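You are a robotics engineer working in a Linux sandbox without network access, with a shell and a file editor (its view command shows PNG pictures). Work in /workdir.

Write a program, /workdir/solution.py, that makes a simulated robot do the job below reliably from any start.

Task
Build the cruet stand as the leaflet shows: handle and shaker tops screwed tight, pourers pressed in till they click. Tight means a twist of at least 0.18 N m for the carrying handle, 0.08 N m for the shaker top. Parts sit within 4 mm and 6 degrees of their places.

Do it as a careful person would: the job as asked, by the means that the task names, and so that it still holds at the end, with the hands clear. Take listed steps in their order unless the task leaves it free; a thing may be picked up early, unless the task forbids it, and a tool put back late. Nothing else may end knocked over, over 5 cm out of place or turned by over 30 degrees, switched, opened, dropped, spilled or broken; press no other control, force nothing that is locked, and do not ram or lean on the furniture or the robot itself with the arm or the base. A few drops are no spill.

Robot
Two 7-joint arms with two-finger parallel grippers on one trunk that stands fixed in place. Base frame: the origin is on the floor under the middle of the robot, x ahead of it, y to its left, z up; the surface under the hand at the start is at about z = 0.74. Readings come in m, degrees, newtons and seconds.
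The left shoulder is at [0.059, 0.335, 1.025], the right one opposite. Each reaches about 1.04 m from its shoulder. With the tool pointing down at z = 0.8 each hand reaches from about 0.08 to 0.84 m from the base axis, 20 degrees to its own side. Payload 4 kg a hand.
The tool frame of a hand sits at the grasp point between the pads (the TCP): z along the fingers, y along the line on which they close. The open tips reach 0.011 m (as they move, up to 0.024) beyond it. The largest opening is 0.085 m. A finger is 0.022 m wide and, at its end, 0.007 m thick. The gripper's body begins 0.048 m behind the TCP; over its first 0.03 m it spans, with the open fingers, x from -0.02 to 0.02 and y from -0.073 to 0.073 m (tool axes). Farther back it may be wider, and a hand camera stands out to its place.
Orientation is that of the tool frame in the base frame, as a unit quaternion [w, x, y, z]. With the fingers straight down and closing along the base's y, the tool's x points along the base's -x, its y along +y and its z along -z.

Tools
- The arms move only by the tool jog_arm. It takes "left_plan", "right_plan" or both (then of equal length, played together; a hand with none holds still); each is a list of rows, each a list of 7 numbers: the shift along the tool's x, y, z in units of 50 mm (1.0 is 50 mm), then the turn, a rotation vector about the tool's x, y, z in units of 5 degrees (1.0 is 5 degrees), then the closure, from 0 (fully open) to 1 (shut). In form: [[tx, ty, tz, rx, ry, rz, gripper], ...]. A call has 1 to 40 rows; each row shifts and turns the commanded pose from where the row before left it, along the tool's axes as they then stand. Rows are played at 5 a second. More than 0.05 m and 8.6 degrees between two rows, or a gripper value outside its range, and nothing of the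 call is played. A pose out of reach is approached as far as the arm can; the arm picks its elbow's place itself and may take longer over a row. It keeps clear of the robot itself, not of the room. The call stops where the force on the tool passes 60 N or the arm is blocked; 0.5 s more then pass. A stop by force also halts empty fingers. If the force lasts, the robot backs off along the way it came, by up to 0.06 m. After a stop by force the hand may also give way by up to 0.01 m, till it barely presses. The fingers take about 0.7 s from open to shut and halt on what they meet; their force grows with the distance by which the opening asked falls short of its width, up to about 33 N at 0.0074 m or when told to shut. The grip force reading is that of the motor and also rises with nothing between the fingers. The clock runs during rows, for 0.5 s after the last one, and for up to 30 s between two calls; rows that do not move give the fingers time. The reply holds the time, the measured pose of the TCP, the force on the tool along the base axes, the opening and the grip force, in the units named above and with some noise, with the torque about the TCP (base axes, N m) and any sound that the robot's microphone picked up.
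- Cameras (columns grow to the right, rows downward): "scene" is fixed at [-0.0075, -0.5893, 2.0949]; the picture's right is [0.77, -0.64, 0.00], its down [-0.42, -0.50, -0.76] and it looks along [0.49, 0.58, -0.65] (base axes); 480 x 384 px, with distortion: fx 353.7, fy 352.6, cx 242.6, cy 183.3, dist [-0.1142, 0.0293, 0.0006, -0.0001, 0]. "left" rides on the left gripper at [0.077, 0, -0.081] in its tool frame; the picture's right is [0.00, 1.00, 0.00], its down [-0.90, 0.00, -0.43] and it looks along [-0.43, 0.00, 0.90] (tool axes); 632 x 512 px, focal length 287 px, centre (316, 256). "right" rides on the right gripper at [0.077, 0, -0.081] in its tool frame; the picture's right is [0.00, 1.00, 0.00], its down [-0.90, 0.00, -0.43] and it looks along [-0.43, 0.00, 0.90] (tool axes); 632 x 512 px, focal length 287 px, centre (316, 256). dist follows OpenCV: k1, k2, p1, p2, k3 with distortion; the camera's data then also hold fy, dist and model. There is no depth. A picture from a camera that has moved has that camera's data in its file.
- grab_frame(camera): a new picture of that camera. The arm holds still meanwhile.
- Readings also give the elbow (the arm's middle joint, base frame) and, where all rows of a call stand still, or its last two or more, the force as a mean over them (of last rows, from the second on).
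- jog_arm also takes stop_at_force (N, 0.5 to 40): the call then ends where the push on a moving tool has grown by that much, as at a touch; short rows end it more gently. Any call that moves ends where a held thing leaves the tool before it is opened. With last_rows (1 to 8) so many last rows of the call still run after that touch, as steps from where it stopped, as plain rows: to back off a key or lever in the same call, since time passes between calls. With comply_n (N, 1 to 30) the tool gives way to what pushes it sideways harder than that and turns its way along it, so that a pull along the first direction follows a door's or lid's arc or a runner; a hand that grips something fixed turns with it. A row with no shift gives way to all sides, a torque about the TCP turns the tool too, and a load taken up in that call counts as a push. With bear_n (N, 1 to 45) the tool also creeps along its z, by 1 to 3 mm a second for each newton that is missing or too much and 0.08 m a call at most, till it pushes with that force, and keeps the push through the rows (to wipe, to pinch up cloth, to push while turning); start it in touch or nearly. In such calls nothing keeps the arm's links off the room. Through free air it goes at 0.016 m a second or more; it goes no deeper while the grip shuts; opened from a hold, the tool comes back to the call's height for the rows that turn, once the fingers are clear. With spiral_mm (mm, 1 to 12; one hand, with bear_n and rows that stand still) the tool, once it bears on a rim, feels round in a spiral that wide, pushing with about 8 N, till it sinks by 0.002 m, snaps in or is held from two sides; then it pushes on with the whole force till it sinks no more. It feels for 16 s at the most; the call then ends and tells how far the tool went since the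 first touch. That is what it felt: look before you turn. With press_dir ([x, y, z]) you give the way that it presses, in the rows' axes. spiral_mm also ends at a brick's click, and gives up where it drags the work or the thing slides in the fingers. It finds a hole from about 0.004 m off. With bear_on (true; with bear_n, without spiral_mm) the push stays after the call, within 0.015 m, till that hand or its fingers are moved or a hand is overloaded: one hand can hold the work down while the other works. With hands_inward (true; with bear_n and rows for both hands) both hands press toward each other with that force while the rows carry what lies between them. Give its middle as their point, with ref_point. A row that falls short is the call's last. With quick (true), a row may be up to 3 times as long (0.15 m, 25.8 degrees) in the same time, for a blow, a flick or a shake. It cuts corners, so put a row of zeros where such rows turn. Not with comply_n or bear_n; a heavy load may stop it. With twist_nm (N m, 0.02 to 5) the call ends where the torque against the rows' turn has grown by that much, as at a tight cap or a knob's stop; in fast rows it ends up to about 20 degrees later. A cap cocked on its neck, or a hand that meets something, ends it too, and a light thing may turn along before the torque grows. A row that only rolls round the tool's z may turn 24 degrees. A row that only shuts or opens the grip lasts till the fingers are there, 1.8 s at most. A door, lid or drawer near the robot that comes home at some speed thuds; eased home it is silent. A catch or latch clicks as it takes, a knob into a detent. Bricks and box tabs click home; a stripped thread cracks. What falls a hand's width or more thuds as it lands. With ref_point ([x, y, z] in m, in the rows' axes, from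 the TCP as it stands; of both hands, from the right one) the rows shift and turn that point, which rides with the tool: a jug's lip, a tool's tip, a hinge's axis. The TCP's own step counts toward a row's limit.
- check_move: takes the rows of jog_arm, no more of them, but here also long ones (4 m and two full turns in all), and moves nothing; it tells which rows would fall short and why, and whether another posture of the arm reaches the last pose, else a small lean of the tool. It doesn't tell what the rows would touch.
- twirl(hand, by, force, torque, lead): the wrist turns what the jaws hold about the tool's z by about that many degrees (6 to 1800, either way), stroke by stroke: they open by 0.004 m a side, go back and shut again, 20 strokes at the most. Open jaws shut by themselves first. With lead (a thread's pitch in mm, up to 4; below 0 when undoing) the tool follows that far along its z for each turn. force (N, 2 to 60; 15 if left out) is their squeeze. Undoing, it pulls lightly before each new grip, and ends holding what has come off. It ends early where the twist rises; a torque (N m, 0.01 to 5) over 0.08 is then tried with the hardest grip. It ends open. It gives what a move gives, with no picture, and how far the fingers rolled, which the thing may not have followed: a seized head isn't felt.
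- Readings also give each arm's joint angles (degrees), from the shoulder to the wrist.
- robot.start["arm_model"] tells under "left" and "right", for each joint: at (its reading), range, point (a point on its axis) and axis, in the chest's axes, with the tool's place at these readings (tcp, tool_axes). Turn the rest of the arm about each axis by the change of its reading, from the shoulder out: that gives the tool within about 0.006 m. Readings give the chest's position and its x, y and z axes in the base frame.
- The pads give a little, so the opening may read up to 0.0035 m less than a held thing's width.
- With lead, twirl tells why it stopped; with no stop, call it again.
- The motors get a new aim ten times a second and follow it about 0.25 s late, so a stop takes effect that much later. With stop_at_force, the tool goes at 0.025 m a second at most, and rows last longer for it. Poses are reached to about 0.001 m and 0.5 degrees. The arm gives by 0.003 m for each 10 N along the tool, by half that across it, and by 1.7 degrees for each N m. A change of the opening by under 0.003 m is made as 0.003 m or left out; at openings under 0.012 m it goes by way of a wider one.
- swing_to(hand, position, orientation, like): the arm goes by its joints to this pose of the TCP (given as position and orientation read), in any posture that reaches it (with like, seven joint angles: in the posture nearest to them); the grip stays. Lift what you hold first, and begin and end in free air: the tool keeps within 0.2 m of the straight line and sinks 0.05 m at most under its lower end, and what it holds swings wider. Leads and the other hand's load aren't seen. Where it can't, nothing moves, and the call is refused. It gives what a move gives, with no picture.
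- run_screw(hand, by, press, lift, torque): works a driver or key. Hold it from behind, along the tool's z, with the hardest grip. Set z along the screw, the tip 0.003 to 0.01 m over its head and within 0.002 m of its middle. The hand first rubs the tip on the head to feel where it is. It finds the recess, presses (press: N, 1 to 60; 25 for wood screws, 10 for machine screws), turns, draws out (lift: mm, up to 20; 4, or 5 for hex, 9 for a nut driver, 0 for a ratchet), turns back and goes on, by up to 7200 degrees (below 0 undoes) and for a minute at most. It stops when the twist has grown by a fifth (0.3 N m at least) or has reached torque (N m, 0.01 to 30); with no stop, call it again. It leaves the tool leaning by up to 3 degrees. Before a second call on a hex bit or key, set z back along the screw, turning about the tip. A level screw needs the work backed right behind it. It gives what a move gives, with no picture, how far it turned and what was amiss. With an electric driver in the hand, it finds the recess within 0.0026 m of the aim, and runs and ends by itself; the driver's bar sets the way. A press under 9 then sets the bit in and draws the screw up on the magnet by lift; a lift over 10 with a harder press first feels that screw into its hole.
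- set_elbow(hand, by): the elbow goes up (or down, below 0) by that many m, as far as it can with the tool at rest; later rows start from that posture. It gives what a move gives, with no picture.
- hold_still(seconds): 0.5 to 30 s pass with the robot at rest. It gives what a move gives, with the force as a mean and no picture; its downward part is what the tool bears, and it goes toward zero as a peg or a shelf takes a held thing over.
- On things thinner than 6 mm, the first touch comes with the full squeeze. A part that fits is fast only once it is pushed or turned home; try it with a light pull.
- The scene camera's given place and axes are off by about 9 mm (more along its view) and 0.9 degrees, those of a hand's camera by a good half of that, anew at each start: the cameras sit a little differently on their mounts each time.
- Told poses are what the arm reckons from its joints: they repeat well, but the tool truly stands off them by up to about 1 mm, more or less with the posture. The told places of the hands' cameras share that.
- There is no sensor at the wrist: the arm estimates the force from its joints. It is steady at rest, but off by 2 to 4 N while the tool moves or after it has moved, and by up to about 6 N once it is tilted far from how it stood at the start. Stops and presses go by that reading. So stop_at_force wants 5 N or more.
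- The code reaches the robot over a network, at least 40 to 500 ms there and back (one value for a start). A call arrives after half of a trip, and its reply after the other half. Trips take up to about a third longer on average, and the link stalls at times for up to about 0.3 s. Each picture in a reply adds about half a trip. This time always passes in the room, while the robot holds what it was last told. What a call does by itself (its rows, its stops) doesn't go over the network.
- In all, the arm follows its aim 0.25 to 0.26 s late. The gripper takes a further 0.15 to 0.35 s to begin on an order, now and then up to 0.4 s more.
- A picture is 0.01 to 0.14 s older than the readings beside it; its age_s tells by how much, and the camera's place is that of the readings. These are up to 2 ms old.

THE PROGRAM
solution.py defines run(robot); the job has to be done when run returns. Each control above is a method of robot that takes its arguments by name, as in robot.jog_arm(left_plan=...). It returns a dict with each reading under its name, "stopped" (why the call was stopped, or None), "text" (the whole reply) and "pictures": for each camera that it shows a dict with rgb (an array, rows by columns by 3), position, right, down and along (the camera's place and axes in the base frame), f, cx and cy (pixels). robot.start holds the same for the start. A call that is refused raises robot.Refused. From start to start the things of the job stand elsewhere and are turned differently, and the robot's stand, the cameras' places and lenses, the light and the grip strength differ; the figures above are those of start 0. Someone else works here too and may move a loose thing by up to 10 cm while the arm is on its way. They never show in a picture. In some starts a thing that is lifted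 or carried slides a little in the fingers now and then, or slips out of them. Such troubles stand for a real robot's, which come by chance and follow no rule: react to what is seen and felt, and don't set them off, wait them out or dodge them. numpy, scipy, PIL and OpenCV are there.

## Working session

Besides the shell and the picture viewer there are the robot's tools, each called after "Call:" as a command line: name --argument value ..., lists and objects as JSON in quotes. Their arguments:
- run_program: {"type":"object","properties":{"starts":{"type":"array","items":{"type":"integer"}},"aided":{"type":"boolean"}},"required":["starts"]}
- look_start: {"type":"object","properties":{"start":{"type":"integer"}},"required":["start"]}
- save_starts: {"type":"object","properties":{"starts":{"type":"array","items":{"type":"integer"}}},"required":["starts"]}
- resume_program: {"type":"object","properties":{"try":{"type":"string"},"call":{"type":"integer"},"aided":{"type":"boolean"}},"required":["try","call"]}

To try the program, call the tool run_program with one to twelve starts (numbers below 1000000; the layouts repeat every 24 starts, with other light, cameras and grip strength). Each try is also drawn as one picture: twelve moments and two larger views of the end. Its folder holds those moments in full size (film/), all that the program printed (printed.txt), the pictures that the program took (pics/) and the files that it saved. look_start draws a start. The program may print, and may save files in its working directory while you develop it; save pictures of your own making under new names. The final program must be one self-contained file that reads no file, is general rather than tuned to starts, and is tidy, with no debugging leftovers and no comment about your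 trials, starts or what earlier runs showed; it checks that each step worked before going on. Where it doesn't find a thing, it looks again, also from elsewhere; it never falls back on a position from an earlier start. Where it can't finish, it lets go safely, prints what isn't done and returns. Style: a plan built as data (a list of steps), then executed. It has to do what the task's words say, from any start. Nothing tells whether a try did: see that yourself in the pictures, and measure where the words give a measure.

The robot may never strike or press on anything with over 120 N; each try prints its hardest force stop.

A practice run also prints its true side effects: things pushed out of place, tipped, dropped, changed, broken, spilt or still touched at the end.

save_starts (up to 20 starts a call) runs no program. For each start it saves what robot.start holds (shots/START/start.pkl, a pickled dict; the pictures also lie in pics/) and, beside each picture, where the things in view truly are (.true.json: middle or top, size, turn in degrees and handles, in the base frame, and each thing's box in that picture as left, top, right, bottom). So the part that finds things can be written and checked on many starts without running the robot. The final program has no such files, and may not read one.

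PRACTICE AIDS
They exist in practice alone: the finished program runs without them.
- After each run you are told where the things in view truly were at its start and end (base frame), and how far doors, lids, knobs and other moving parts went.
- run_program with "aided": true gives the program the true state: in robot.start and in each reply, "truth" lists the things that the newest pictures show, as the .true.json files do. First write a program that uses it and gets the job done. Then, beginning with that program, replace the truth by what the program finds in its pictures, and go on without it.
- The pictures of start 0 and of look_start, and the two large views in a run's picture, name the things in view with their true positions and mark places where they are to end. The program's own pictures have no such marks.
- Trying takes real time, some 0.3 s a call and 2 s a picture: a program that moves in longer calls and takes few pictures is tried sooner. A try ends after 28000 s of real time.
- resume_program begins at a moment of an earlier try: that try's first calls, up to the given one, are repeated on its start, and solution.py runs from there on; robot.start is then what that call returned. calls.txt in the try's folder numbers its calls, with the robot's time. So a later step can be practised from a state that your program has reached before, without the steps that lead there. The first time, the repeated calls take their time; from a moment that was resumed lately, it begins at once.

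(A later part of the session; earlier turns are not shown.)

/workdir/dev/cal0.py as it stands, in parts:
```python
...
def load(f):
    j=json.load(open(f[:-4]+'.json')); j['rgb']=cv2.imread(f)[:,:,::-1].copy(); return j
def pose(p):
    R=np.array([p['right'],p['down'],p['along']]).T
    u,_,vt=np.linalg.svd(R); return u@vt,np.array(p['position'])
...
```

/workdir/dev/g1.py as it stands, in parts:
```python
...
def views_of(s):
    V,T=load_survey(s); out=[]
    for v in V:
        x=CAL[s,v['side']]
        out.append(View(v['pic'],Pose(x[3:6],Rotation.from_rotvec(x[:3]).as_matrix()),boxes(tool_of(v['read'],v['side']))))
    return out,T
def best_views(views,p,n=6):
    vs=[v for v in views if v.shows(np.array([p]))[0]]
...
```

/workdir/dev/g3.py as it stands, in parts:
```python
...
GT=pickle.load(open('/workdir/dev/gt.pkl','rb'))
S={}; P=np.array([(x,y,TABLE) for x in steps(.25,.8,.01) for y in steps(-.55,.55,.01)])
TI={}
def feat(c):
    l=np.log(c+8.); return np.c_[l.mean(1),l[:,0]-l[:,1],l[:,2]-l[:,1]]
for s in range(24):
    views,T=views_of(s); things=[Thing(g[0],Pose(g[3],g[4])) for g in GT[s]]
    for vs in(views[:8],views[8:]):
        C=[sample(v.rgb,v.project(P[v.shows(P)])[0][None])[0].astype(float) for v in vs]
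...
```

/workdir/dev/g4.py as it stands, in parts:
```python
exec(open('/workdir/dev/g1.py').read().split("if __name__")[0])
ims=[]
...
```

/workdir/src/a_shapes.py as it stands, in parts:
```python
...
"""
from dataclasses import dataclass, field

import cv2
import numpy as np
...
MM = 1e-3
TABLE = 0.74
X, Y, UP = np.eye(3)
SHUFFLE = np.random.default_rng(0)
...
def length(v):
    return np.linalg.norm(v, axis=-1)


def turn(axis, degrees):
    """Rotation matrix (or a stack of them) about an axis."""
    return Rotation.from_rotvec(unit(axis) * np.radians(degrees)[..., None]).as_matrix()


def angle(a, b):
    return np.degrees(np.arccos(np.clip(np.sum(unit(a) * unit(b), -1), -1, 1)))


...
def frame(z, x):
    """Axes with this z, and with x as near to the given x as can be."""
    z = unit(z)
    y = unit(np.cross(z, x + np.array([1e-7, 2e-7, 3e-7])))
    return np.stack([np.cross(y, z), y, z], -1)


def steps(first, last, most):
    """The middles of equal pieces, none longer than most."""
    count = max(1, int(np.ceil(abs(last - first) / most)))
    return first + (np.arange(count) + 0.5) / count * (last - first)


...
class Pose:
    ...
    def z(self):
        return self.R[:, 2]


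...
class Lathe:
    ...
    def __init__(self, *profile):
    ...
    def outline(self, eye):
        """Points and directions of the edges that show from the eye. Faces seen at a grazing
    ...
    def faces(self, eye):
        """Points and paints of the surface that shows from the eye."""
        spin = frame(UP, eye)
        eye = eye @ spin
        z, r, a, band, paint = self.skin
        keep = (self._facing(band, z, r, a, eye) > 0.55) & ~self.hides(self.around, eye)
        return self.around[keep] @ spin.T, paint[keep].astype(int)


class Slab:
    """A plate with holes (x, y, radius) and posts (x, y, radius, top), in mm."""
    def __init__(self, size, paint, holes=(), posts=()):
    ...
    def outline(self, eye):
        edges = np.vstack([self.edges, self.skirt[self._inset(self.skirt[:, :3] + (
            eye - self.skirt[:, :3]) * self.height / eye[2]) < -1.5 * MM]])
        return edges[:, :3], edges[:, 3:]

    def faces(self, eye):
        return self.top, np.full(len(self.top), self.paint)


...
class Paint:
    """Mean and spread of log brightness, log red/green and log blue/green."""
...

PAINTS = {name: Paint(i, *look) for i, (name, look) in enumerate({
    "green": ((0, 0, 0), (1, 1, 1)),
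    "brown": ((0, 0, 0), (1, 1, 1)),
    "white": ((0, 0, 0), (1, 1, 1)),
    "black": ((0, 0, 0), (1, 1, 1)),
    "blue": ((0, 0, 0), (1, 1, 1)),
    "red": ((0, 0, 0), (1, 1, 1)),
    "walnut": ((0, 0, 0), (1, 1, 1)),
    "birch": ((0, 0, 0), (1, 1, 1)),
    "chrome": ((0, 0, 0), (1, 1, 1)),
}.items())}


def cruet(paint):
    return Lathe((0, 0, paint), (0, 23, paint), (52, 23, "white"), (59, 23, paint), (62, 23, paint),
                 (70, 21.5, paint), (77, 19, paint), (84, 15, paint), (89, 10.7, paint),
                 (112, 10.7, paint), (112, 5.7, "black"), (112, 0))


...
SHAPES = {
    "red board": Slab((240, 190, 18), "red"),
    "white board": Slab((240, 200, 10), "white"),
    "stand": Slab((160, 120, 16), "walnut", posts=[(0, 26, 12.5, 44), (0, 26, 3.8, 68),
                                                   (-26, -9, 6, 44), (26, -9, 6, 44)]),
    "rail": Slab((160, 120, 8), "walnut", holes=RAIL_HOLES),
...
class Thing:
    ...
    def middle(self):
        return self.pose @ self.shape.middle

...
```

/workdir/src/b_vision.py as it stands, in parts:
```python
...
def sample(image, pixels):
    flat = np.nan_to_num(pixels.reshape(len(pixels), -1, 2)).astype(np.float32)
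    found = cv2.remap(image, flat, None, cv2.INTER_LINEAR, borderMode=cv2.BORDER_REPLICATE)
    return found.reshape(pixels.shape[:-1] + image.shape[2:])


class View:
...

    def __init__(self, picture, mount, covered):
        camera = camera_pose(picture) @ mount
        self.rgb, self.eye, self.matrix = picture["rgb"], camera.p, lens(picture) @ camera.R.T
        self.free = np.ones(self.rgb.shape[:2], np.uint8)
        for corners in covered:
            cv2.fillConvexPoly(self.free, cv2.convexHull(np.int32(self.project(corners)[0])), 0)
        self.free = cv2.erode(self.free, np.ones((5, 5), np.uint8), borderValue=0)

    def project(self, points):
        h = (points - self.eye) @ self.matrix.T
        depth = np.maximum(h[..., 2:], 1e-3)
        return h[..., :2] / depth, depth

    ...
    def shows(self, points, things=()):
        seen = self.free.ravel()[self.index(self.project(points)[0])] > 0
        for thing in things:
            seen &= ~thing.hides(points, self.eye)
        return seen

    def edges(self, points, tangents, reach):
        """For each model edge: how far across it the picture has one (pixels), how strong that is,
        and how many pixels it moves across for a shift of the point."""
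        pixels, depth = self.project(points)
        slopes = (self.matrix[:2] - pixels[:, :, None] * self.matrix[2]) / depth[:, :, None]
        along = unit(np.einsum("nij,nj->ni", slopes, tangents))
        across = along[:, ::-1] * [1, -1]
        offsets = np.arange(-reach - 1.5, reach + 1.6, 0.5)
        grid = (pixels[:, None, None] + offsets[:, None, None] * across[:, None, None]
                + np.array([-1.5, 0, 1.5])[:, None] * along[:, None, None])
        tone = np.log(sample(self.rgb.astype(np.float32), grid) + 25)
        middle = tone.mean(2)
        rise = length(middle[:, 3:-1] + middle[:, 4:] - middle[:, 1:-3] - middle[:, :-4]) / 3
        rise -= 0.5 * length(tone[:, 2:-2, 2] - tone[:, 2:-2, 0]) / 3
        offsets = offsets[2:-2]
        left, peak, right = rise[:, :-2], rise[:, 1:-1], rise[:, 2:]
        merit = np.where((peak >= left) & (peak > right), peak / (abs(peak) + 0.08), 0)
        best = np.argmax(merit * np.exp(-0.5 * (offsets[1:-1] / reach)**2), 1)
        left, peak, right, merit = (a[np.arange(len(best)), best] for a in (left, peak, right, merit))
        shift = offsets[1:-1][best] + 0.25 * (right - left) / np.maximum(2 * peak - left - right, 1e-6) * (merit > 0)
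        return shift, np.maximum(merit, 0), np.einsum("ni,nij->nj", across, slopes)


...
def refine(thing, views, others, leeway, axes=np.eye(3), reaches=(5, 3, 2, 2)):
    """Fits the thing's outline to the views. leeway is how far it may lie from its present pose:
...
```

View /workdir/v/b.png

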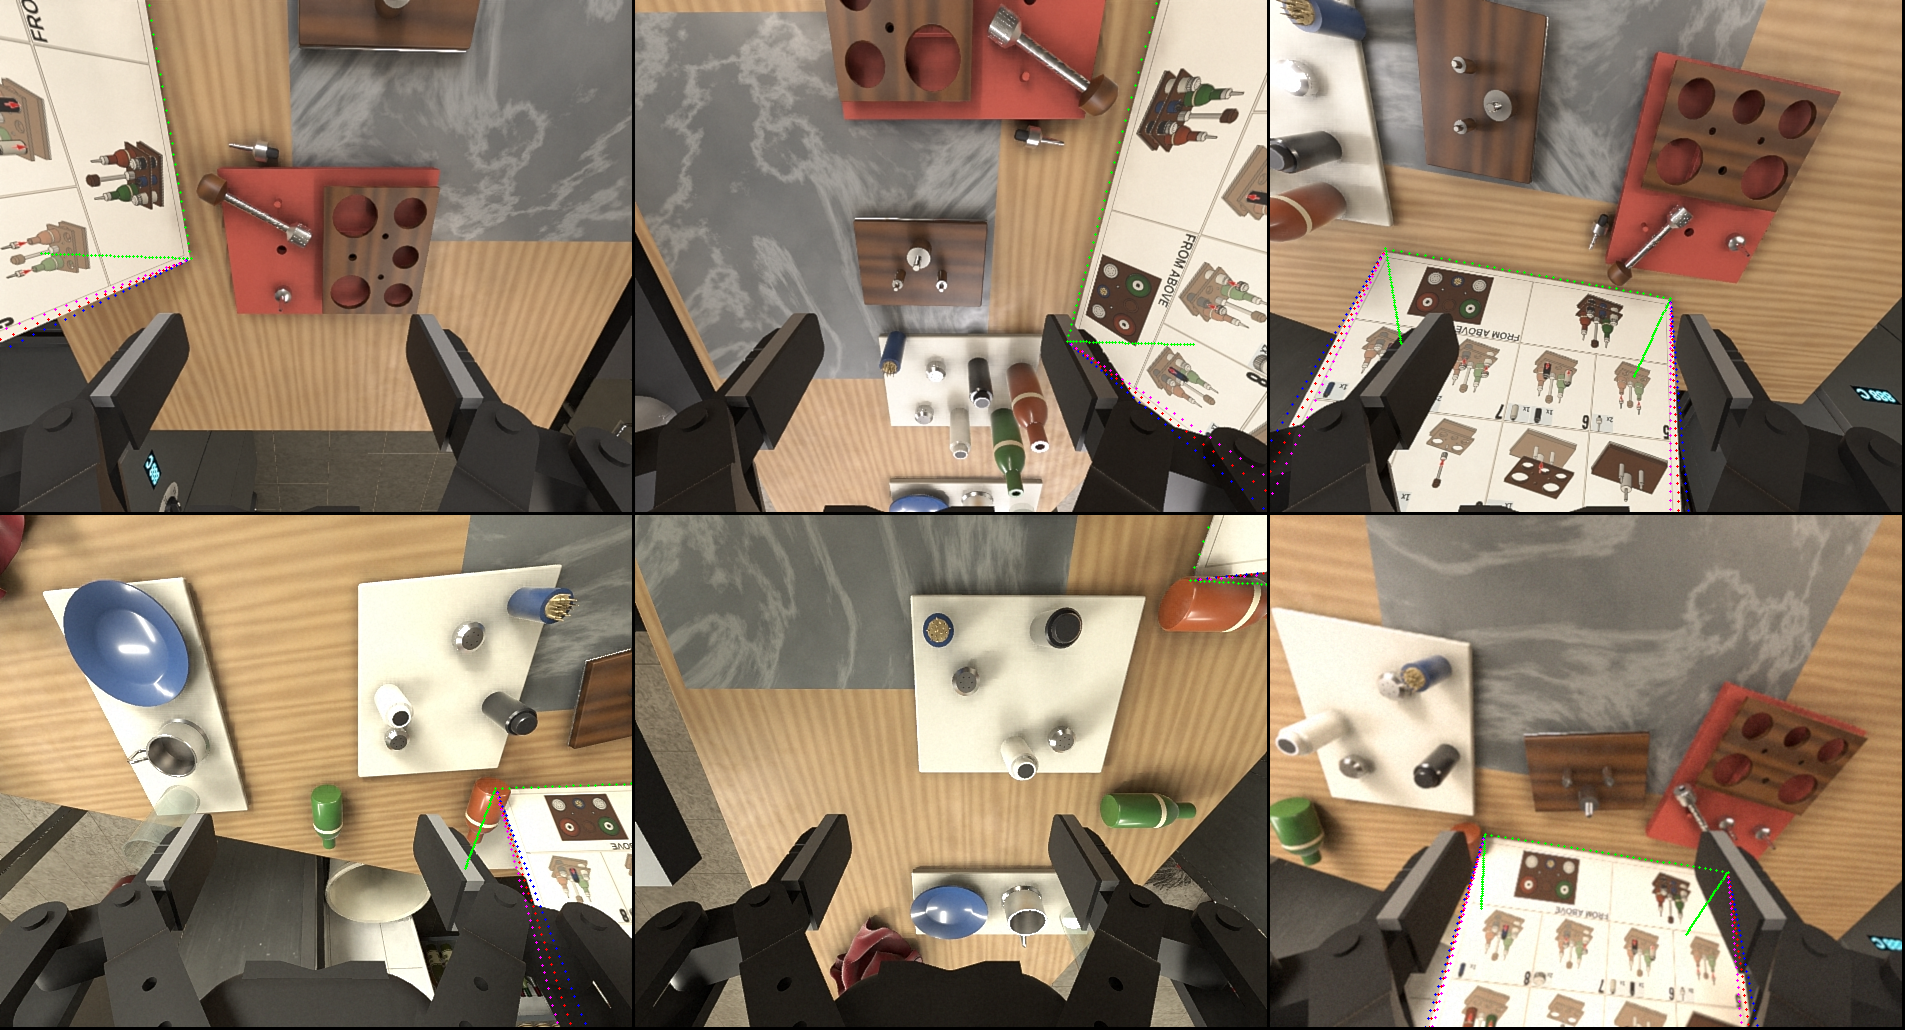

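```bash
cd /workdir; python3 - <<'EOF'
import re
s=open('src/a_shapes.py').read()
a=s.index('PAINTS = {name'); b=s.index('def cruet(paint)')
s=s[:a]+'''PAINTS = {name: Paint(i, *look) for i, (name, look) in enumerate({
    "green": ((4.5, -0.26, -0.55), (0.6, 0.16, 0.2)),
    "brown": ((4.5, 0.57, -0.4), (0.5, 0.13, 0.11)),
    "white": ((5.5, 0.06, -0.14), (0.36, 0.07, 0.09)),
    "black": ((3.7, 0.07, -0.1), (0.58, 0.11, 0.11)),
    "blue": ((4.4, -0.08, 0.16), (0.7, 0.13, 0.16)),
    "red": ((4.5, 0.72, -0.19), (0.6, 0.14, 0.08)),
    "walnut": ((4.25, 0.34, -0.33), (0.36, 0.11, 0.16)),
    "birch": ((4.85, 0.17, -0.35), (0.4, 0.08, 0.12)),
    "chrome": ((4.9, 0.07, -0.11), (0.9, 0.09, 0.09)),
}.items())}


'''+s[b:]
s=s.replace("""        \"\"\"Points and paints of the surface that shows from the eye.\"\"\"
""","""        \"\"\"Rows of (point, paint): on the surface that shows from the eye, and just beside it.\"\"\"
""")
s=s.replace("""        return self.around[keep] @ spin.T, paint[keep].astype(int)
""","""        beside = np.c_[0 * r, np.sign(a) * (r + 4 * MM), z][self.normals[band.astype(int), 0] > 0.9]
        return (np.c_[self.around[keep] @ spin.T, paint[keep]],
                np.c_[beside @ spin.T, paint[self.normals[band.astype(int), 0] > 0.9]])
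""")
s=s.replace("""        return self.top, np.full(len(self.top), self.paint)
""","""        beside = self.skirt[:, :3] * np.r_[1 + 10 * MM / self.half, 1] + self.middle
        return [np.c_[points, np.full(len(points), self.paint)] for points in (self.top, beside)]
""")
s=s.replace("""    "stand": Slab(""","""    "leaflet": Slab((420, 305, 3), "white"),
    "stand": Slab(""")
open('src/a_shapes.py','w').write(s)
s=open('src/b_vision.py').read()
s=s.replace("def __init__(self, picture, mount, covered):","def __init__(self, picture, mount, tint, covered):")
s=s.replace("""        self.free = np.ones(""","""        self.tint, self.free = tint, np.ones(""")
s=s.replace("""    def edges(self, points, tangents, reach):""","""    @cached_property
    def maps(self):
        \"\"\"Flattened maps: of the edges' direction, blurred much and little, and of each paint.\"\"\"
        smooth = cv2.GaussianBlur(self.rgb * np.float32(self.tint), (0, 0), 0.7)
        tone = np.log(smooth + 25)
        du, dv = (cv2.Sobel(tone, -1, *order, scale=1 / 8) for order in ((1, 0), (0, 1)))
        uu, vv, uv = (np.einsum("ijk,ijk->ij", a, b) for a, b in ((du, du), (dv, dv), (du, dv)))
        grain = np.dstack([vv - uu, -2 * uv]) / (uu + vv + 0.07**2)[..., None]
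        grains = [np.int8(127 * cv2.GaussianBlur(grain, (0, 0), blur)).reshape(-1, 2) for blur in (2.5, 0.8)]
        red, green, blue = np.log(smooth + 8).reshape(-1, 3).T
        looks = (red + green + blue) / 3, red - green, blue - green
        paints = [np.exp(-0.5 * sum(((a - m) / s)**2 for a, m, s in zip(looks, paint.mean, paint.spread)))
                  for paint in PAINTS.values()]
        busy = cv2.GaussianBlur(np.sqrt(uu + vv), (0, 0), 2.5).ravel()
        paints[PAINTS["chrome"].index] *= busy**2 / (busy**2 + 0.05**2)
        return grains, np.uint8(255 * np.array(paints))

    def edges(self, points, tangents, reach):""")
s+='''
# ---------------------------------------------------------------- finding things

@dataclass
class Cue:
    """A blob that gives a thing away: its paint, its radius, its station on the thing's axis, its
    height above the floor (all mm) and the tilt of that axis."""
    paint: str
    radius: float
    station: float
    above: float
    tilt: float = 0


CUES = {
    "red board": [Cue("red", 70, 18, 18)],
    "white board": [Cue("white", 90, 10, 10)],
    "leaflet": [Cue("white", 130, 0, 132, 60)],
    "stand": [Cue("walnut", 60, 16, 16)],
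    "rail": [Cue("walnut", 60, 8, 20), Cue("walnut", 60, 8, 8)],
    "oil cruet": [Cue("green", 22, 75, 75), Cue("green", 22, 35, 25, 90)],
    "vinegar cruet": [Cue("brown", 22, 75, 75), Cue("brown", 22, 35, 25, 90)],
    "salt shaker": [Cue("black", 9, 66, 66), Cue("white", 17, 30, 18, 90)],
    "pepper shaker": [Cue("black", 16, 56, 56), Cue("black", 17, 30, 18, 90)],
    "pot": [Cue("blue", 14, 42, 42), Cue("blue", 14, 27, 14, 90)],
    "handle": [Cue("walnut", 15, 114, 114), Cue("walnut", 15, 114, 15, 90), Cue("chrome", 12, 9, 13, 90)],
    "pourer": [Cue("chrome", 10, 24, 12), Cue("chrome", 10, 24, 24), Cue("black", 6, 6, 10.5, 90),
               Cue("chrome", 10, 18, 10.5, 90)],
    "top": [Cue("chrome", 14, 15, 15), Cue("chrome", 14, 2, 15, 180), Cue("chrome", 14, 8, 15, 90)],
}


@cache
def templates(kind):
    """Samples of the outline, of the faces and from beside them, for each angle of view."""
    shape, table = SHAPES[kind], []
    for slant in steps(0, 180, 6) if isinstance(shape, Lathe) else [0]:
        eye = shape.middle + turn(Y, slant) @ UP * (0.3 if slant else 30)
        groups = np.hstack(shape.outline(eye)), *shape.faces(eye)
        table.append([rows[np.int32(steps(0, len(rows), len(rows) / count + 1e-9))]
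                      for rows, count in zip(groups, (40, 20, 12))])
    return [np.float32(group) for group in zip(*table)]


def likeness(kind, spots, axes, views, others, sharp):
    """How well each of many poses (foot and axes) agrees with the views."""
    shape, (outline, faces, beside) = SHAPES[kind], templates(kind)
    middles = spots + axes @ shape.middle
    total, weights = np.zeros(len(spots)), np.full(len(spots), 4.0)
    for view in views:
        seen = np.flatnonzero(view.shows(middles) & (length(middles - view.eye) < 0.6))
        seen = seen[view.shows(middles[seen], others)]
        if not len(seen):
            continue
        grains, paints = view.maps
        ray, R, row = view.eye - middles[seen], axes[seen], np.zeros(len(seen), int)
        if isinstance(shape, Lathe):
            R, row = frame(R[..., 2], ray), np.minimum(angle(R[..., 2], ray) // 6, 29).astype(int)
        to_image = np.float32(view.matrix @ R).transpose(0, 2, 1)
        points = np.concatenate([outline[..., :3], faces[..., :3], beside[..., :3]], 1)[row] @ to_image
        points += np.float32((spots[seen] - view.eye) @ view.matrix.T)[:, None]
        pixels = points[..., :2] / np.maximum(points[..., 2:], 1e-3)
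        index = view.index(pixels)
        free, count = view.free.ravel()[index], outline.shape[1]
        tangents = outline[row, :, 3:] @ to_image
        u, v = np.moveaxis(tangents[..., :2] - pixels[:, :count] * tangents[..., 2:], -1, 0)
        grain = grains[sharp][index[:, :count]]
        edges = (grain[..., 0] * (u * u - v * v) + grain[..., 1] * (2 * u * v)) / (u * u + v * v + 1e-9)
        colours = paints[np.int32(np.c_[faces[..., 3], beside[..., 3]])[row], index[:, count:]]
        share = np.r_[np.full(count, (2.0, 1.2)[sharp] / 127 / count), np.full(faces.shape[1], 0.5 / 255 / faces.shape[1]),
                      np.full(beside.shape[1], -0.3 / 255 / beside.shape[1])]
        weight = 1 / length(ray)**2
        total[seen] += weight * ((np.c_[edges, colours] * free) @ share)
        weights[seen] += weight * free.mean(1)
    return total / weights


def floor_under(points, things):
    height = np.full(points.shape[:-1], TABLE)
    for thing in things:
        if thing.kind in ("red board", "white board", "stand", "rail"):
            local = (points[..., :2] - thing.pose.p[:2]) @ thing.pose.R[:2, :2]
            height = np.where((abs(local) < thing.shape.half).all(-1), np.maximum(height, thing.middle[2]), height)
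    return height


def blobs(cue, area, views, others, count):
    """The places in the area (low and high corner) that look most like the cue."""
    cell = np.clip(cue.radius / 4, 2.5, 12) * MM
    grid = np.stack(np.meshgrid(*[steps(low, high, cell) for low, high in zip(*area)]), -1)
    grid = np.dstack([grid, floor_under(grid, others) + cue.above * MM])
    total, weights = np.zeros(grid.shape[:2]), np.full(grid.shape[:2], 4.0)
    for view in views:
        pixels, depth = view.project(grid)
        index = view.index(pixels)
        weight = view.free.ravel()[index] / depth[..., 0]**2
        total += weight * view.maps[1][PAINTS[cue.paint].index][index]
        weights += weight
    near, wide = (cv2.GaussianBlur(total / weights, (0, 0), k * cue.radius * MM / cell) for k in (0.5, 1.4))
    peaks = np.where(near - wide == cv2.dilate(near - wide, np.ones((5, 5))), near - wide, 0)
    return grid.reshape(-1, 3)[np.argsort(-peaks.ravel())[:count]]


def leeway_of(thing):
    if thing.kind == "leaflet":
        return 20, 20, 0.5, 0.2, 0.2, 5
    return (8, 8, 0.4, 0.05, 0.05, 5) if thing.pose.z[2] > 0.999 else (8, 8, 4, 5, 5, 8)


def nearest_views(thing, views, others, count=8):
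    seen = [view for view in views if view.shows(thing.middle[None], others)[0]]
    return sorted(seen, key=lambda view: length(view.eye - thing.middle))[:count]


def search(kind, area, views, others):
    """Candidates for a thing of this kind in the area, as (likeness, thing), best first."""
    shape, found = SHAPES[kind], []
    flat = isinstance(shape, Slab)
    for cue in CUES[kind]:
        lying = cue.tilt == 90
        seeds = blobs(cue, area, views, others, 3 if flat else 16)
        yaws = np.arange(0, 360, 2 if flat else 10 if lying else 30)
        spots = np.repeat(seeds, len(yaws), 0)
        axes = np.tile(turn(UP, yaws) @ turn(X, cue.tilt), (len(seeds), 1, 1))
        family = np.repeat(np.arange(len(seeds)), len(yaws))
        scatter = np.r_[np.array([1, 1, lying]) * (cue.radius / 4 + flat * 12) * MM, 7 * lying, 7]
        for stage, scale in enumerate([0.5, 1, 0.7, 0.5, 0.35, 0.25, 0.15, 0.1][:8 if flat else 5]):
            noise = SHUFFLE.normal(size=(len(spots), 5)) * scatter * scale
            noise[::6 if stage else len(noise)] = 0
            spots = spots + noise[:, :3]
            axes = turn(UP, noise[:, 4]) @ axes @ turn(X, noise[:, 3])
            feet = spots - axes[..., 2] * cue.station * MM
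            merit = likeness(kind, feet, axes, views, others, sharp=int(scale < 0.4))
            order = np.argsort(-merit)
            ranks = np.cumsum(family[order, None] == np.arange(len(seeds)), 0)[np.arange(len(order)), family[order]]
            best = order[ranks <= (40 if flat else 12)][:100 if flat or lying else 30]
            leaders = order[ranks == 1][:3]
            candidates = [(merit[i], Thing(kind, Pose(feet[i], axes[i]))) for i in leaders]
            spots, axes, family = (np.repeat(a[best], 6, 0) for a in (spots, axes, family))
        found += candidates
    found.sort(key=lambda pair: -pair[0])
    fitted = [refine(thing, nearest_views(thing, views, others), others, leeway_of(thing))[0]
              for merit, thing in found[:4] if merit > 0.6 * found[0][0]]
    return sorted([(likeness(kind, thing.pose.p[None], thing.pose.R[None], views, others, 1)[0], thing)
                   for thing in fitted], key=lambda pair: -pair[0])

'''
open('src/b_vision.py','w').write(s)
s=open('src/a_shapes.py').read()
s=s.replace("from dataclasses import dataclass, field\n","from dataclasses import dataclass, field\nfrom functools import cache, cached_property\n")
open('src/a_shapes.py','w').write(s)
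s=open('dev/g1.py').read()
s=s.replace("""    return out,T
""","""    P=np.array([(x,y,TABLE) for x in steps(.25,.8,.01) for y in steps(-.55,.55,.01)])
    for vs in(out[:8],out[8:]):
        A=np.vstack([sample(v.rgb,v.project(P[v.shows(P)])[0][None])[0].astype(float) for v in vs])
        w=A[:,0]/(A[:,2]+1); lo,hi=np.percentile(w,[55,85]); tint=np.array([185,145,100])/np.median(A[(w>lo)&(w<hi)],0)
        for v in vs: v.tint=tint
    return out,T
""").replace("as_matrix()),boxes","as_matrix()),None,boxes")
open('dev/g1.py','w').write(s)
EOF
cat > dev/g5.py <<'EOF'
exec(open('/workdir/dev/g1.py').read().split("if __name__")[0])
GT=pickle.load(open('/workdir/dev/gt.pkl','rb'))
ORDER=['red board','white board','leaflet','rail','stand','oil cruet','vinegar cruet','pot','pepper shaker','salt shaker','handle','top','top','pourer','pourer']
AREA=((.3,-.65),(1.05,.5))
res=[]
for s in map(int,sys.argv[2:]):
    views,T=views_of(s); things=[]; t0=time.time()
    G=[Thing(g[0],Pose(g[1],g[2])) for g in GT[s]]
    for t in T:
        if t['kind']=='leaflet':
            P=Pose(np.r_[t['centre'][:2],TABLE],turn(UP,t['yaw'])); G.append(Thing('leaflet',P@Pose(np.array([0,-.0965+.076,.132]),turn(X,60))))
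    for k in ORDER:
        t1=time.time(); c=search(k,AREA,views,things)
        def err(th): 
            e=[(length(g.middle-th.middle)*1e3,angle(g.pose.z,th.pose.z) if isinstance(th.shape,Lathe) else angle(g.pose.R[:,0],th.pose.R[:,0])) for g in G if g.kind==k]
            d,a=min(e) if e else (0,0)
            return d,(min(a,180-a) if 'board' in k else a)
        ok=lambda th:err(th)[0]<(15 if k=='leaflet' else 5) and err(th)[1]<6
        false=max([m for m,th in c if err(th)[0]>15],default=0)
        if not c: print(s,k,'none'); continue
        res.append((s,k,c[0][0],false,ok(c[0][1]),c[0][1].pose.z[2]<.9,time.time()-t1))
        if not ok(c[0][1]): print(s,k,'WRONG',[(round(m,2),np.round(err(th)).tolist(),th.middle.round(3).tolist()) for m,th in c],flush=True)
        things.append(c[0][1])
pickle.dump(res,open(f'/tmp/res{sys.argv[1]}.pkl','wb'))
EOF
cat > dev/g5.sh <<'EOF'
export OMP_NUM_THREADS=1 OPENBLAS_NUM_THREADS=1
python3 dev/g5.py a $(seq 0 11) & python3 dev/g5.py b $(seq 12 23); wait
python3 - <<'E'
import pickle,numpy as np
r=pickle.load(open('/tmp/resa.pkl','rb'))+pickle.load(open('/tmp/resb.pkl','rb'))
for k in dict.fromkeys(x[1] for x in r):
  for ly in(0,1):
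    a=[x for x in r if x[1]==k and x[4] and x[5]==ly]
    if a: print(f'{k:14s}',ly,len(a),'true min %.2f med %.2f false max %.2f  t %.1f'%(min(x[2] for x in a),np.median([x[2] for x in a]),max(x[3] for x in a),np.mean([x[6] for x in a])))
E
EOF
time bash dev/g5.sh
```

```text
0 red board WRONG [(np.float64(0.52), [36.0, 90.0], [0.726, 0.255, 0.758])]
0 leaflet WRONG [(np.float64(0.73), [149.0, 179.0], [0.785, 0.056, 0.873])]
12 leaflet WRONG [(np.float64(0.8), [146.0, 180.0], [0.802, 0.057, 0.874]), (np.float64(0.45), [585.0, 88.0], [0.655, -0.454, 0.874])]
12 salt shaker WRONG [(np.float64(0.59), [239.0, 91.0], [0.786, -0.537, 0.761]), (np.float64(0.58), [1.0, 0.0], [0.699, -0.316, 0.782]), (np.float64(0.4), [221.0, 100.0], [0.697, -0.535, 0.763]), (np.float64(0.0), [110.0, 110.0], [0.596, -0.307, 0.747])]
12 top WRONG [(np.float64(0.62), [4.0, 180.0], [0.639, -0.301, 0.754]), (np.float64(0.62), [1.0, 0.0], [0.639, -0.302, 0.758]), (np.float64(0.41), [232.0, 119.0], [0.592, -0.528, 0.76]), (np.float64(0.41), [5.0, 123.0], [0.636, -0.301, 0.754])]
0 top WRONG [(np.float64(0.5), [155.0, 179.0], [0.612, 0.029, 0.764]), (np.float64(0.47), [158.0, 105.0], [0.615, 0.031, 0.775]), (np.float64(0.43), [322.0, 121.0], [0.575, -0.503, 0.755]), (np.float64(0.37), [485.0, 0.0], [0.721, 0.346, 0.766])]
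12 top WRONG [(np.float64(0.39), [259.0, 78.0], [0.576, -0.551, 0.75]), (np.float64(0.36), [237.0, 110.0], [0.594, -0.533, 0.754]), (np.float64(0.36), [242.0, 0.0], [0.574, -0.534, 0.749]), (np.float64(0.0), [6.0, 100.0], [0.634, -0.301, 0.76])]
1 red board WRONG [(np.float64(0.49), [10.0, 3.0], [0.61, 0.128, 0.758])]
13 leaflet WRONG [(np.float64(0.52), [62.0, 0.0], [0.889, 0.179, 0.874]), (np.float64(0.48), [619.0, 93.0], [0.637, -0.452, 0.874]), (np.float64(0.47), [430.0, 4.0], [0.604, -0.213, 0.883])]
1 leaflet WRONG [(np.float64(0.79), [63.0, 0.0], [0.838, -0.011, 0.874]), (np.float64(0.49), [359.0, 2.0], [0.557, -0.307, 0.882])]
13 vinegar cruet WRONG [(np.float64(0.59), [11.0, 0.0], [0.771, -0.159, 0.796])]
13 salt shaker WRONG [(np.float64(0.61), [249.0, 92.0], [0.782, -0.537, 0.761]), (np.float64(0.52), [2.0, 0.0], [0.661, -0.322, 0.782]), (np.float64(0.51), [233.0, 98.0], [0.734, -0.54, 0.758]), (np.float64(0.0), [124.0, 92.0], [0.543, -0.325, 0.748])]
13 top WRONG [(np.float64(0.51), [160.0, 180.0], [0.566, -0.038, 0.767]), (np.float64(0.48), [500.0, 64.0], [0.821, 0.233, 0.752]), (np.float64(0.44), [234.0, 119.0], [0.603, -0.529, 0.75]), (np.float64(0.0), [10.0, 180.0], [0.59, -0.285, 0.757])]
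1 top WRONG [(np.float64(0.62), [4.0, 180.0], [0.658, -0.392, 0.754]), (np.float64(0.53), [0.0, 0.0], [0.658, -0.392, 0.758]), (np.float64(0.48), [373.0, 77.0], [0.764, 0.035, 0.753]), (np.float64(0.47), [368.0, 74.0], [0.766, 0.027, 0.749])]
14 leaflet WRONG [(np.float64(0.58), [217.0, 180.0], [0.755, 0.191, 0.874]), (np.float64(0.5), [24.0, 0.0], [0.899, 0.002, 0.873]), (np.float64(0.45), [417.0, 3.0], [0.586, -0.254, 0.882])]
2 leaflet WRONG [(np.float64(0.48), [599.0, 91.0], [0.637, -0.454, 0.874]), (np.float64(0.47), [143.0, 180.0], [0.756, 0.091, 0.874]), (np.float64(0.46), [411.0, 3.0], [0.615, -0.212, 0.883])]
2 pepper shaker WRONG [(np.float64(0.52), [9.0, 163.0], [0.637, -0.125, 0.762]), (np.float64(0.51), [220.0, 90.0], [0.625, -0.337, 0.782]), (np.float64(0.47), [426.0, 34.0], [0.968, -0.39, 0.756]), (np.float64(0.46), [705.0, 163.0], [1.026, 0.47, 0.772])]
14 top WRONG [(np.float64(0.49), [309.0, 180.0], [0.842, -0.105, 0.749]), (np.float64(0.47), [307.0, 102.0], [0.84, -0.105, 0.758]), (np.float64(0.47), [338.0, 0.0], [0.841, -0.038, 0.749]), (np.float64(0.46), [307.0, 0.0], [0.839, -0.103, 0.749])]
2 top WRONG [(np.float64(0.66), [4.0, 180.0], [0.57, -0.268, 0.754]), (np.float64(0.64), [1.0, 0.0], [0.57, -0.268, 0.758]), (np.float64(0.47), [332.0, 70.0], [0.828, 0.016, 0.748]), (np.float64(0.42), [453.0, 74.0], [0.83, 0.181, 0.751])]
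14 top WRONG [(np.float64(0.7), [4.0, 180.0], [0.555, -0.341, 0.754]), (np.float64(0.69), [0.0, 0.0], [0.555, -0.341, 0.758]), (np.float64(0.48), [350.0, 94.0], [0.853, -0.035, 0.749]), (np.float64(0.47), [338.0, 0.0], [0.841, -0.038, 0.749])]
2 top WRONG [(np.float64(0.45), [330.0, 64.0], [0.827, 0.013, 0.752]), (np.float64(0.4), [453.0, 79.0], [0.828, 0.182, 0.752]), (np.float64(0.37), [169.0, 105.0], [0.64, -0.036, 0.777]), (np.float64(0.3), [498.0, 0.0], [0.696, 0.294, 0.766])]
15 red board WRONG [(np.float64(0.55), [51.0, 0.0], [0.651, 0.28, 0.758])]
3 salt shaker WRONG [(np.float64(0.75), [9.0, 6.0], [0.673, -0.351, 0.753]), (np.float64(0.52), [131.0, 25.0], [0.766, -0.251, 0.756]), (np.float64(0.52), [161.0, 79.0], [0.735, -0.491, 0.759])]
15 top WRONG [(np.float64(0.5), [258.0, 65.0], [0.51, -0.481, 0.757]), (np.float64(0.46), [288.0, 180.0], [0.61, 0.061, 0.764]), (np.float64(0.41), [285.0, 0.0], [0.608, 0.057, 0.764]), (np.float64(0.37), [574.0, 0.0], [0.658, 0.343, 0.766])]
4 leaflet WRONG [(np.float64(0.66), [149.0, 180.0], [0.734, -0.065, 0.874]), (np.float64(0.65), [5.0, 0.0], [0.888, -0.066, 0.874]), (np.float64(0.47), [412.0, 6.0], [0.607, -0.371, 0.883])]
16 pot WRONG [(np.float64(0.72), [10.0, 0.0], [0.507, -0.152, 0.773]), (np.float64(0.59), [129.0, 0.0], [0.626, -0.203, 0.782]), (np.float64(0.47), [499.0, 106.0], [0.554, -0.647, 0.75]), (np.float64(0.45), [500.0, 113.0], [0.521, -0.65, 0.759])]
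16 salt shaker WRONG [(np.float64(0.59), [238.0, 102.0], [0.687, -0.536, 0.763]), (np.float64(0.53), [162.0, 91.0], [0.542, -0.166, 0.757]), (np.float64(0.49), [2.0, 0.0], [0.6, -0.317, 0.782]), (np.float64(0.0), [562.0, 81.0], [0.788, 0.214, 0.753])]
4 pepper shaker WRONG [(np.float64(0.43), [19.0, 160.0], [0.654, -0.226, 0.744]), (np.float64(0.42), [10.0, 24.0], [0.658, -0.205, 0.76]), (np.float64(0.4), [675.0, 15.0], [1.033, 0.35, 0.764])]
16 top WRONG [(np.float64(0.52), [420.0, 117.0], [0.776, 0.152, 0.75]), (np.float64(0.5), [207.0, 178.0], [0.549, -0.004, 0.766]), (np.float64(0.47), [203.0, 104.0], [0.552, -0.008, 0.775]), (np.float64(0.47), [348.0, 79.0], [0.669, 0.121, 0.748])]
16 top WRONG [(np.float64(0.51), [206.0, 178.0], [0.549, -0.004, 0.765]), (np.float64(0.5), [205.0, 99.0], [0.548, -0.007, 0.776]), (np.float64(0.45), [4.0, 179.0], [0.563, -0.206, 0.759]), (np.float64(0.45), [227.0, 50.0], [0.551, -0.535, 0.746])]
4 top WRONG [(np.float64(0.61), [3.0, 180.0], [0.703, -0.41, 0.755]), (np.float64(0.59), [1.0, 0.0], [0.703, -0.411, 0.758]), (np.float64(0.57), [4.0, 179.0], [0.6, -0.359, 0.754]), (np.float64(0.43), [417.0, 112.0], [0.801, 0.006, 0.761])]
4 top WRONG [(np.float64(0.49), [4.0, 179.0], [0.599, -0.355, 0.758]), (np.float64(0.45), [415.0, 116.0], [0.804, 0.002, 0.757]), (np.float64(0.44), [442.0, 120.0], [0.798, 0.036, 0.756]), (np.float64(0.43), [264.0, 180.0], [0.584, -0.096, 0.766])]
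16 pourer WRONG [(np.float64(0.59), [182.0, 90.0], [0.55, -0.008, 0.782]), (np.float64(0.54), [1.0, 1.0], [0.679, 0.115, 0.751]), (np.float64(0.42), [91.0, 0.0], [0.631, 0.203, 0.784]), (np.float64(0.0), [233.0, 90.0], [0.783, -0.092, 0.766])]
5 vinegar cruet WRONG [(np.float64(0.53), [3.0, 168.0], [0.672, -0.132, 0.779]), (np.float64(0.44), [57.0, 180.0], [0.672, -0.184, 0.762])]
17 top WRONG [(np.float64(0.66), [5.0, 179.0], [0.622, -0.33, 0.754]), (np.float64(0.63), [0.0, 0.0], [0.622, -0.33, 0.758]), (np.float64(0.48), [2.0, 110.0], [0.622, -0.332, 0.757]), (np.float64(0.47), [449.0, 64.0], [0.766, 0.162, 0.752])]
17 top WRONG [(np.float64(0.46), [448.0, 76.0], [0.762, 0.163, 0.754]), (np.float64(0.45), [325.0, 98.0], [0.664, 0.077, 0.743]), (np.float64(0.44), [191.0, 179.0], [0.659, -0.085, 0.766]), (np.float64(0.39), [292.0, 73.0], [0.765, -0.061, 0.75])]
5 top WRONG [(np.float64(0.49), [251.0, 77.0], [0.804, -0.123, 0.749]), (np.float64(0.46), [367.0, 71.0], [0.808, 0.072, 0.75]), (np.float64(0.42), [336.0, 125.0], [0.53, -0.593, 0.757]), (np.float64(0.35), [182.0, 179.0], [0.663, -0.05, 0.765])]
5 top WRONG [(np.float64(0.4), [319.0, 64.0], [0.539, -0.577, 0.748]), (np.float64(0.39), [314.0, 118.0], [0.598, -0.573, 0.749]), (np.float64(0.35), [182.0, 179.0], [0.663, -0.05, 0.765]), (np.float64(0.0), [370.0, 70.0], [0.813, 0.071, 0.746])]
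18 leaflet WRONG [(np.float64(0.64), [111.0, 0.0], [0.902, 0.259, 0.874]), (np.float64(0.37), [428.0, 150.0], [0.648, -0.204, 0.883])]
6 leaflet WRONG [(np.float64(0.64), [161.0, 179.0], [0.802, 0.044, 0.874]), (np.float64(0.58), [372.0, 2.0], [0.656, -0.262, 0.883])]
6 salt shaker WRONG [(np.float64(0.94), [9.0, 175.0], [0.598, -0.179, 0.762]), (np.float64(0.63), [204.0, 163.0], [0.596, -0.373, 0.749]), (np.float64(0.54), [137.0, 94.0], [0.727, -0.214, 0.757])]
18 top WRONG [(np.float64(0.46), [263.0, 112.0], [0.527, -0.498, 0.752]), (np.float64(0.41), [360.0, 94.0], [0.738, 0.191, 0.768]), (np.float64(0.39), [249.0, 0.0], [0.524, -0.484, 0.748]), (np.float64(0.38), [239.0, 76.0], [0.607, -0.477, 0.753])]
18 top WRONG [(np.float64(0.42), [240.0, 64.0], [0.601, -0.478, 0.753]), (np.float64(0.41), [270.0, 114.0], [0.617, -0.507, 0.757]), (np.float64(0.4), [364.0, 107.0], [0.743, 0.193, 0.767]), (np.float64(0.33), [483.0, 0.0], [0.704, 0.34, 0.766])]
6 top WRONG [(np.float64(0.59), [4.0, 179.0], [0.753, -0.316, 0.754]), (np.float64(0.55), [1.0, 0.0], [0.753, -0.316, 0.758]), (np.float64(0.51), [1.0, 114.0], [0.752, -0.315, 0.757]), (np.float64(0.45), [316.0, 100.0], [0.575, -0.597, 0.749])]
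19 leaflet WRONG [(np.float64(0.76), [155.0, 179.0], [0.751, 0.163, 0.874]), (np.float64(0.72), [175.0, 179.0], [0.752, 0.026, 0.874])]
19 pot WRONG [(np.float64(0.72), [10.0, 0.0], [0.577, -0.1, 0.773]), (np.float64(0.57), [121.0, 0.0], [0.658, -0.191, 0.782]), (np.float64(0.51), [475.0, 105.0], [0.615, -0.575, 0.756]), (np.float64(0.45), [489.0, 99.0], [0.608, -0.589, 0.753])]
7 salt shaker WRONG [(np.float64(0.95), [10.0, 179.0], [0.693, -0.211, 0.756])]
19 top WRONG [(np.float64(0.43), [174.0, 96.0], [0.669, 0.044, 0.781]), (np.float64(0.43), [240.0, 53.0], [0.602, -0.487, 0.743]), (np.float64(0.0), [12.0, 0.0], [0.581, -0.238, 0.758]), (np.float64(0.0), [12.0, 178.0], [0.582, -0.237, 0.758])]
7 top WRONG [(np.float64(0.44), [180.0, 179.0], [0.609, -0.114, 0.764]), (np.float64(0.43), [275.0, 73.0], [0.776, -0.142, 0.748]), (np.float64(0.42), [15.0, 0.0], [0.565, -0.342, 0.758]), (np.float64(0.0), [11.0, 180.0], [0.565, -0.346, 0.756])]
20 white board WRONG [(np.float64(0.76), [28.0, 90.0], [0.631, -0.129, 0.75]), (np.float64(0.56), [379.0, 0.0], [0.699, -0.525, 0.75])]
20 vinegar cruet WRONG [(np.float64(0.6), [12.0, 0.0], [0.757, -0.079, 0.796])]
20 salt shaker WRONG [(np.float64(0.89), [0.0, 8.0], [0.766, -0.302, 0.756]), (np.float64(0.64), [139.0, 92.0], [0.786, -0.44, 0.756]), (np.float64(0.61), [138.0, 93.0], [0.749, -0.439, 0.758])]
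8 leaflet WRONG [(np.float64(0.73), [65.0, 0.0], [0.847, 0.161, 0.873]), (np.float64(0.62), [49.0, 0.0], [0.847, 0.146, 0.873])]
20 top WRONG [(np.float64(0.48), [128.0, 110.0], [0.583, 0.065, 0.778]), (np.float64(0.46), [249.0, 114.0], [0.525, -0.454, 0.749]), (np.float64(0.46), [125.0, 180.0], [0.581, 0.065, 0.764]), (np.float64(0.45), [235.0, 67.0], [0.608, -0.437, 0.74])]
8 salt shaker WRONG [(np.float64(0.64), [8.0, 12.0], [0.71, -0.405, 0.752]), (np.float64(0.52), [311.0, 177.0], [0.497, -0.172, 0.754]), (np.float64(0.0), [683.0, 158.0], [0.781, 0.28, 0.756])]
8 top WRONG [(np.float64(0.45), [247.0, 58.0], [0.504, -0.531, 0.749]), (np.float64(0.45), [413.0, 123.0], [0.774, 0.187, 0.752]), (np.float64(0.4), [199.0, 92.0], [0.649, 0.011, 0.779]), (np.float64(0.35), [417.0, 0.0], [0.671, 0.242, 0.766])]
21 leaflet WRONG [(np.float64(0.6), [177.0, 180.0], [0.735, 0.107, 0.874]), (np.float64(0.47), [526.0, 91.0], [0.625, -0.456, 0.874]), (np.float64(0.44), [346.0, 1.0], [0.607, -0.209, 0.883])]
9 leaflet WRONG [(np.float64(0.62), [35.0, 0.0], [0.897, 0.152, 0.874]), (np.float64(0.5), [681.0, 90.0], [0.616, -0.506, 0.874]), (np.float64(0.47), [467.0, 1.0], [0.607, -0.253, 0.883])]
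21 top WRONG [(np.float64(0.52), [159.0, 180.0], [0.554, -0.001, 0.767]), (np.float64(0.45), [156.0, 104.0], [0.553, -0.005, 0.782]), (np.float64(0.4), [158.0, 0.0], [0.553, -0.002, 0.764]), (np.float64(0.28), [244.0, 77.0], [0.803, -0.096, 0.753])]
9 top WRONG [(np.float64(0.71), [3.0, 180.0], [0.658, -0.35, 0.755]), (np.float64(0.69), [4.0, 179.0], [0.602, -0.241, 0.754]), (np.float64(0.68), [0.0, 0.0], [0.602, -0.241, 0.758]), (np.float64(0.68), [0.0, 0.0], [0.602, -0.241, 0.758])]
9 top WRONG [(np.float64(0.7), [4.0, 179.0], [0.602, -0.241, 0.754]), (np.float64(0.69), [4.0, 179.0], [0.602, -0.241, 0.754]), (np.float64(0.68), [0.0, 0.0], [0.602, -0.241, 0.758]), (np.float64(0.68), [0.0, 0.0], [0.602, -0.241, 0.758])]
22 leaflet WRONG [(np.float64(0.79), [149.0, 180.0], [0.801, 0.204, 0.874])]
22 salt shaker WRONG [(np.float64(0.56), [227.0, 100.0], [0.696, -0.44, 0.758]), (np.float64(0.52), [278.0, 96.0], [0.848, -0.448, 0.751]), (np.float64(0.52), [1.0, 0.0], [0.7, -0.215, 0.783]), (np.float64(0.44), [239.0, 89.0], [0.781, -0.439, 0.761])]
22 top WRONG [(np.float64(0.44), [275.0, 107.0], [0.609, -0.434, 0.751]), (np.float64(0.42), [462.0, 0.0], [0.756, 0.314, 0.766]), (np.float64(0.4), [359.0, 91.0], [0.75, -0.56, 0.743]), (np.float64(0.39), [521.0, 0.0], [0.763, 0.373, 0.766])]
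23 leaflet WRONG [(np.float64(0.65), [165.0, 180.0], [0.746, 0.19, 0.874])]
10 top WRONG [(np.float64(0.46), [448.0, 75.0], [0.786, 0.176, 0.747]), (np.float64(0.43), [241.0, 69.0], [0.552, -0.529, 0.75]), (np.float64(0.0), [13.0, 0.0], [0.525, -0.277, 0.757]), (np.float64(0.0), [12.0, 179.0], [0.526, -0.278, 0.76])]
11 leaflet WRONG [(np.float64(0.67), [87.0, 0.0], [0.888, 0.204, 0.874]), (np.float64(0.44), [730.0, 86.0], [0.732, -0.597, 0.874]), (np.float64(0.39), [444.0, 1.0], [0.607, -0.232, 0.882])]
23 top WRONG [(np.float64(0.54), [461.0, 74.0], [0.826, 0.216, 0.749]), (np.float64(0.42), [293.0, 79.0], [0.815, 0.015, 0.751]), (np.float64(0.4), [240.0, 179.0], [0.681, 0.039, 0.768]), (np.float64(0.4), [381.0, 105.0], [0.724, 0.174, 0.745])]
23 top WRONG [(np.float64(0.42), [240.0, 179.0], [0.681, 0.039, 0.769]), (np.float64(0.4), [292.0, 77.0], [0.813, 0.016, 0.754]), (np.float64(0.4), [244.0, 89.0], [0.679, 0.043, 0.786]), (np.float64(0.39), [243.0, 69.0], [0.542, -0.481, 0.751])]
11 vinegar cruet WRONG [(np.float64(0.55), [4.0, 14.0], [0.789, -0.077, 0.761]), (np.float64(0.53), [1.0, 176.0], [0.787, -0.074, 0.762])]
red board      0 21 true min 0.78 med 0.86 false max 0.51  t 0.8
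white board    0 23 true min 0.96 med 1.09 false max 0.53  t 0.3
leaflet        1 8 true min 0.76 med 0.82 false max 0.64  t 0.3
rail           0 24 true min 0.98 med 1.10 false max 0.00  t 0.7
stand          0 24 true min 0.69 med 0.85 false max 0.45  t 0.4
oil cruet      0 13 true min 0.78 med 0.86 false max 0.00  t 0.3
oil cruet      1 11 true min 0.64 med 0.78 false max 0.46  t 0.4
vinegar cruet  0 17 true min 0.72 med 0.79 false max 0.00  t 0.5
vinegar cruet  1 3 true min 0.63 med 0.69 false max 0.33  t 0.5
pot            0 22 true min 0.82 med 0.96 false max 0.63  t 0.5
pepper shaker  0 21 true min 0.76 med 0.86 false max 0.64  t 0.5
pepper shaker  1 1 true min 0.66 med 0.66 false max 0.58  t 0.6
salt shaker    0 11 true min 0.53 med 0.66 false max 0.65  t 0.8
salt shaker    1 4 true min 0.97 med 0.98 false max 0.58  t 0.6
handle         0 3 true min 0.66 med 0.78 false max 0.00  t 1.1
handle         1 21 true min 0.61 med 0.75 false max 0.42  t 1.2
top            0 16 true min 0.51 med 0.62 false max 0.51  t 1.1
pourer         0 29 true min 0.56 med 0.64 false max 0.58  t 1.8
pourer         1 18 true min 0.50 med 0.55 false max 0.50  t 1.9
real	2m34.843s
user	5m0.739s
sys	0m1.026s
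```

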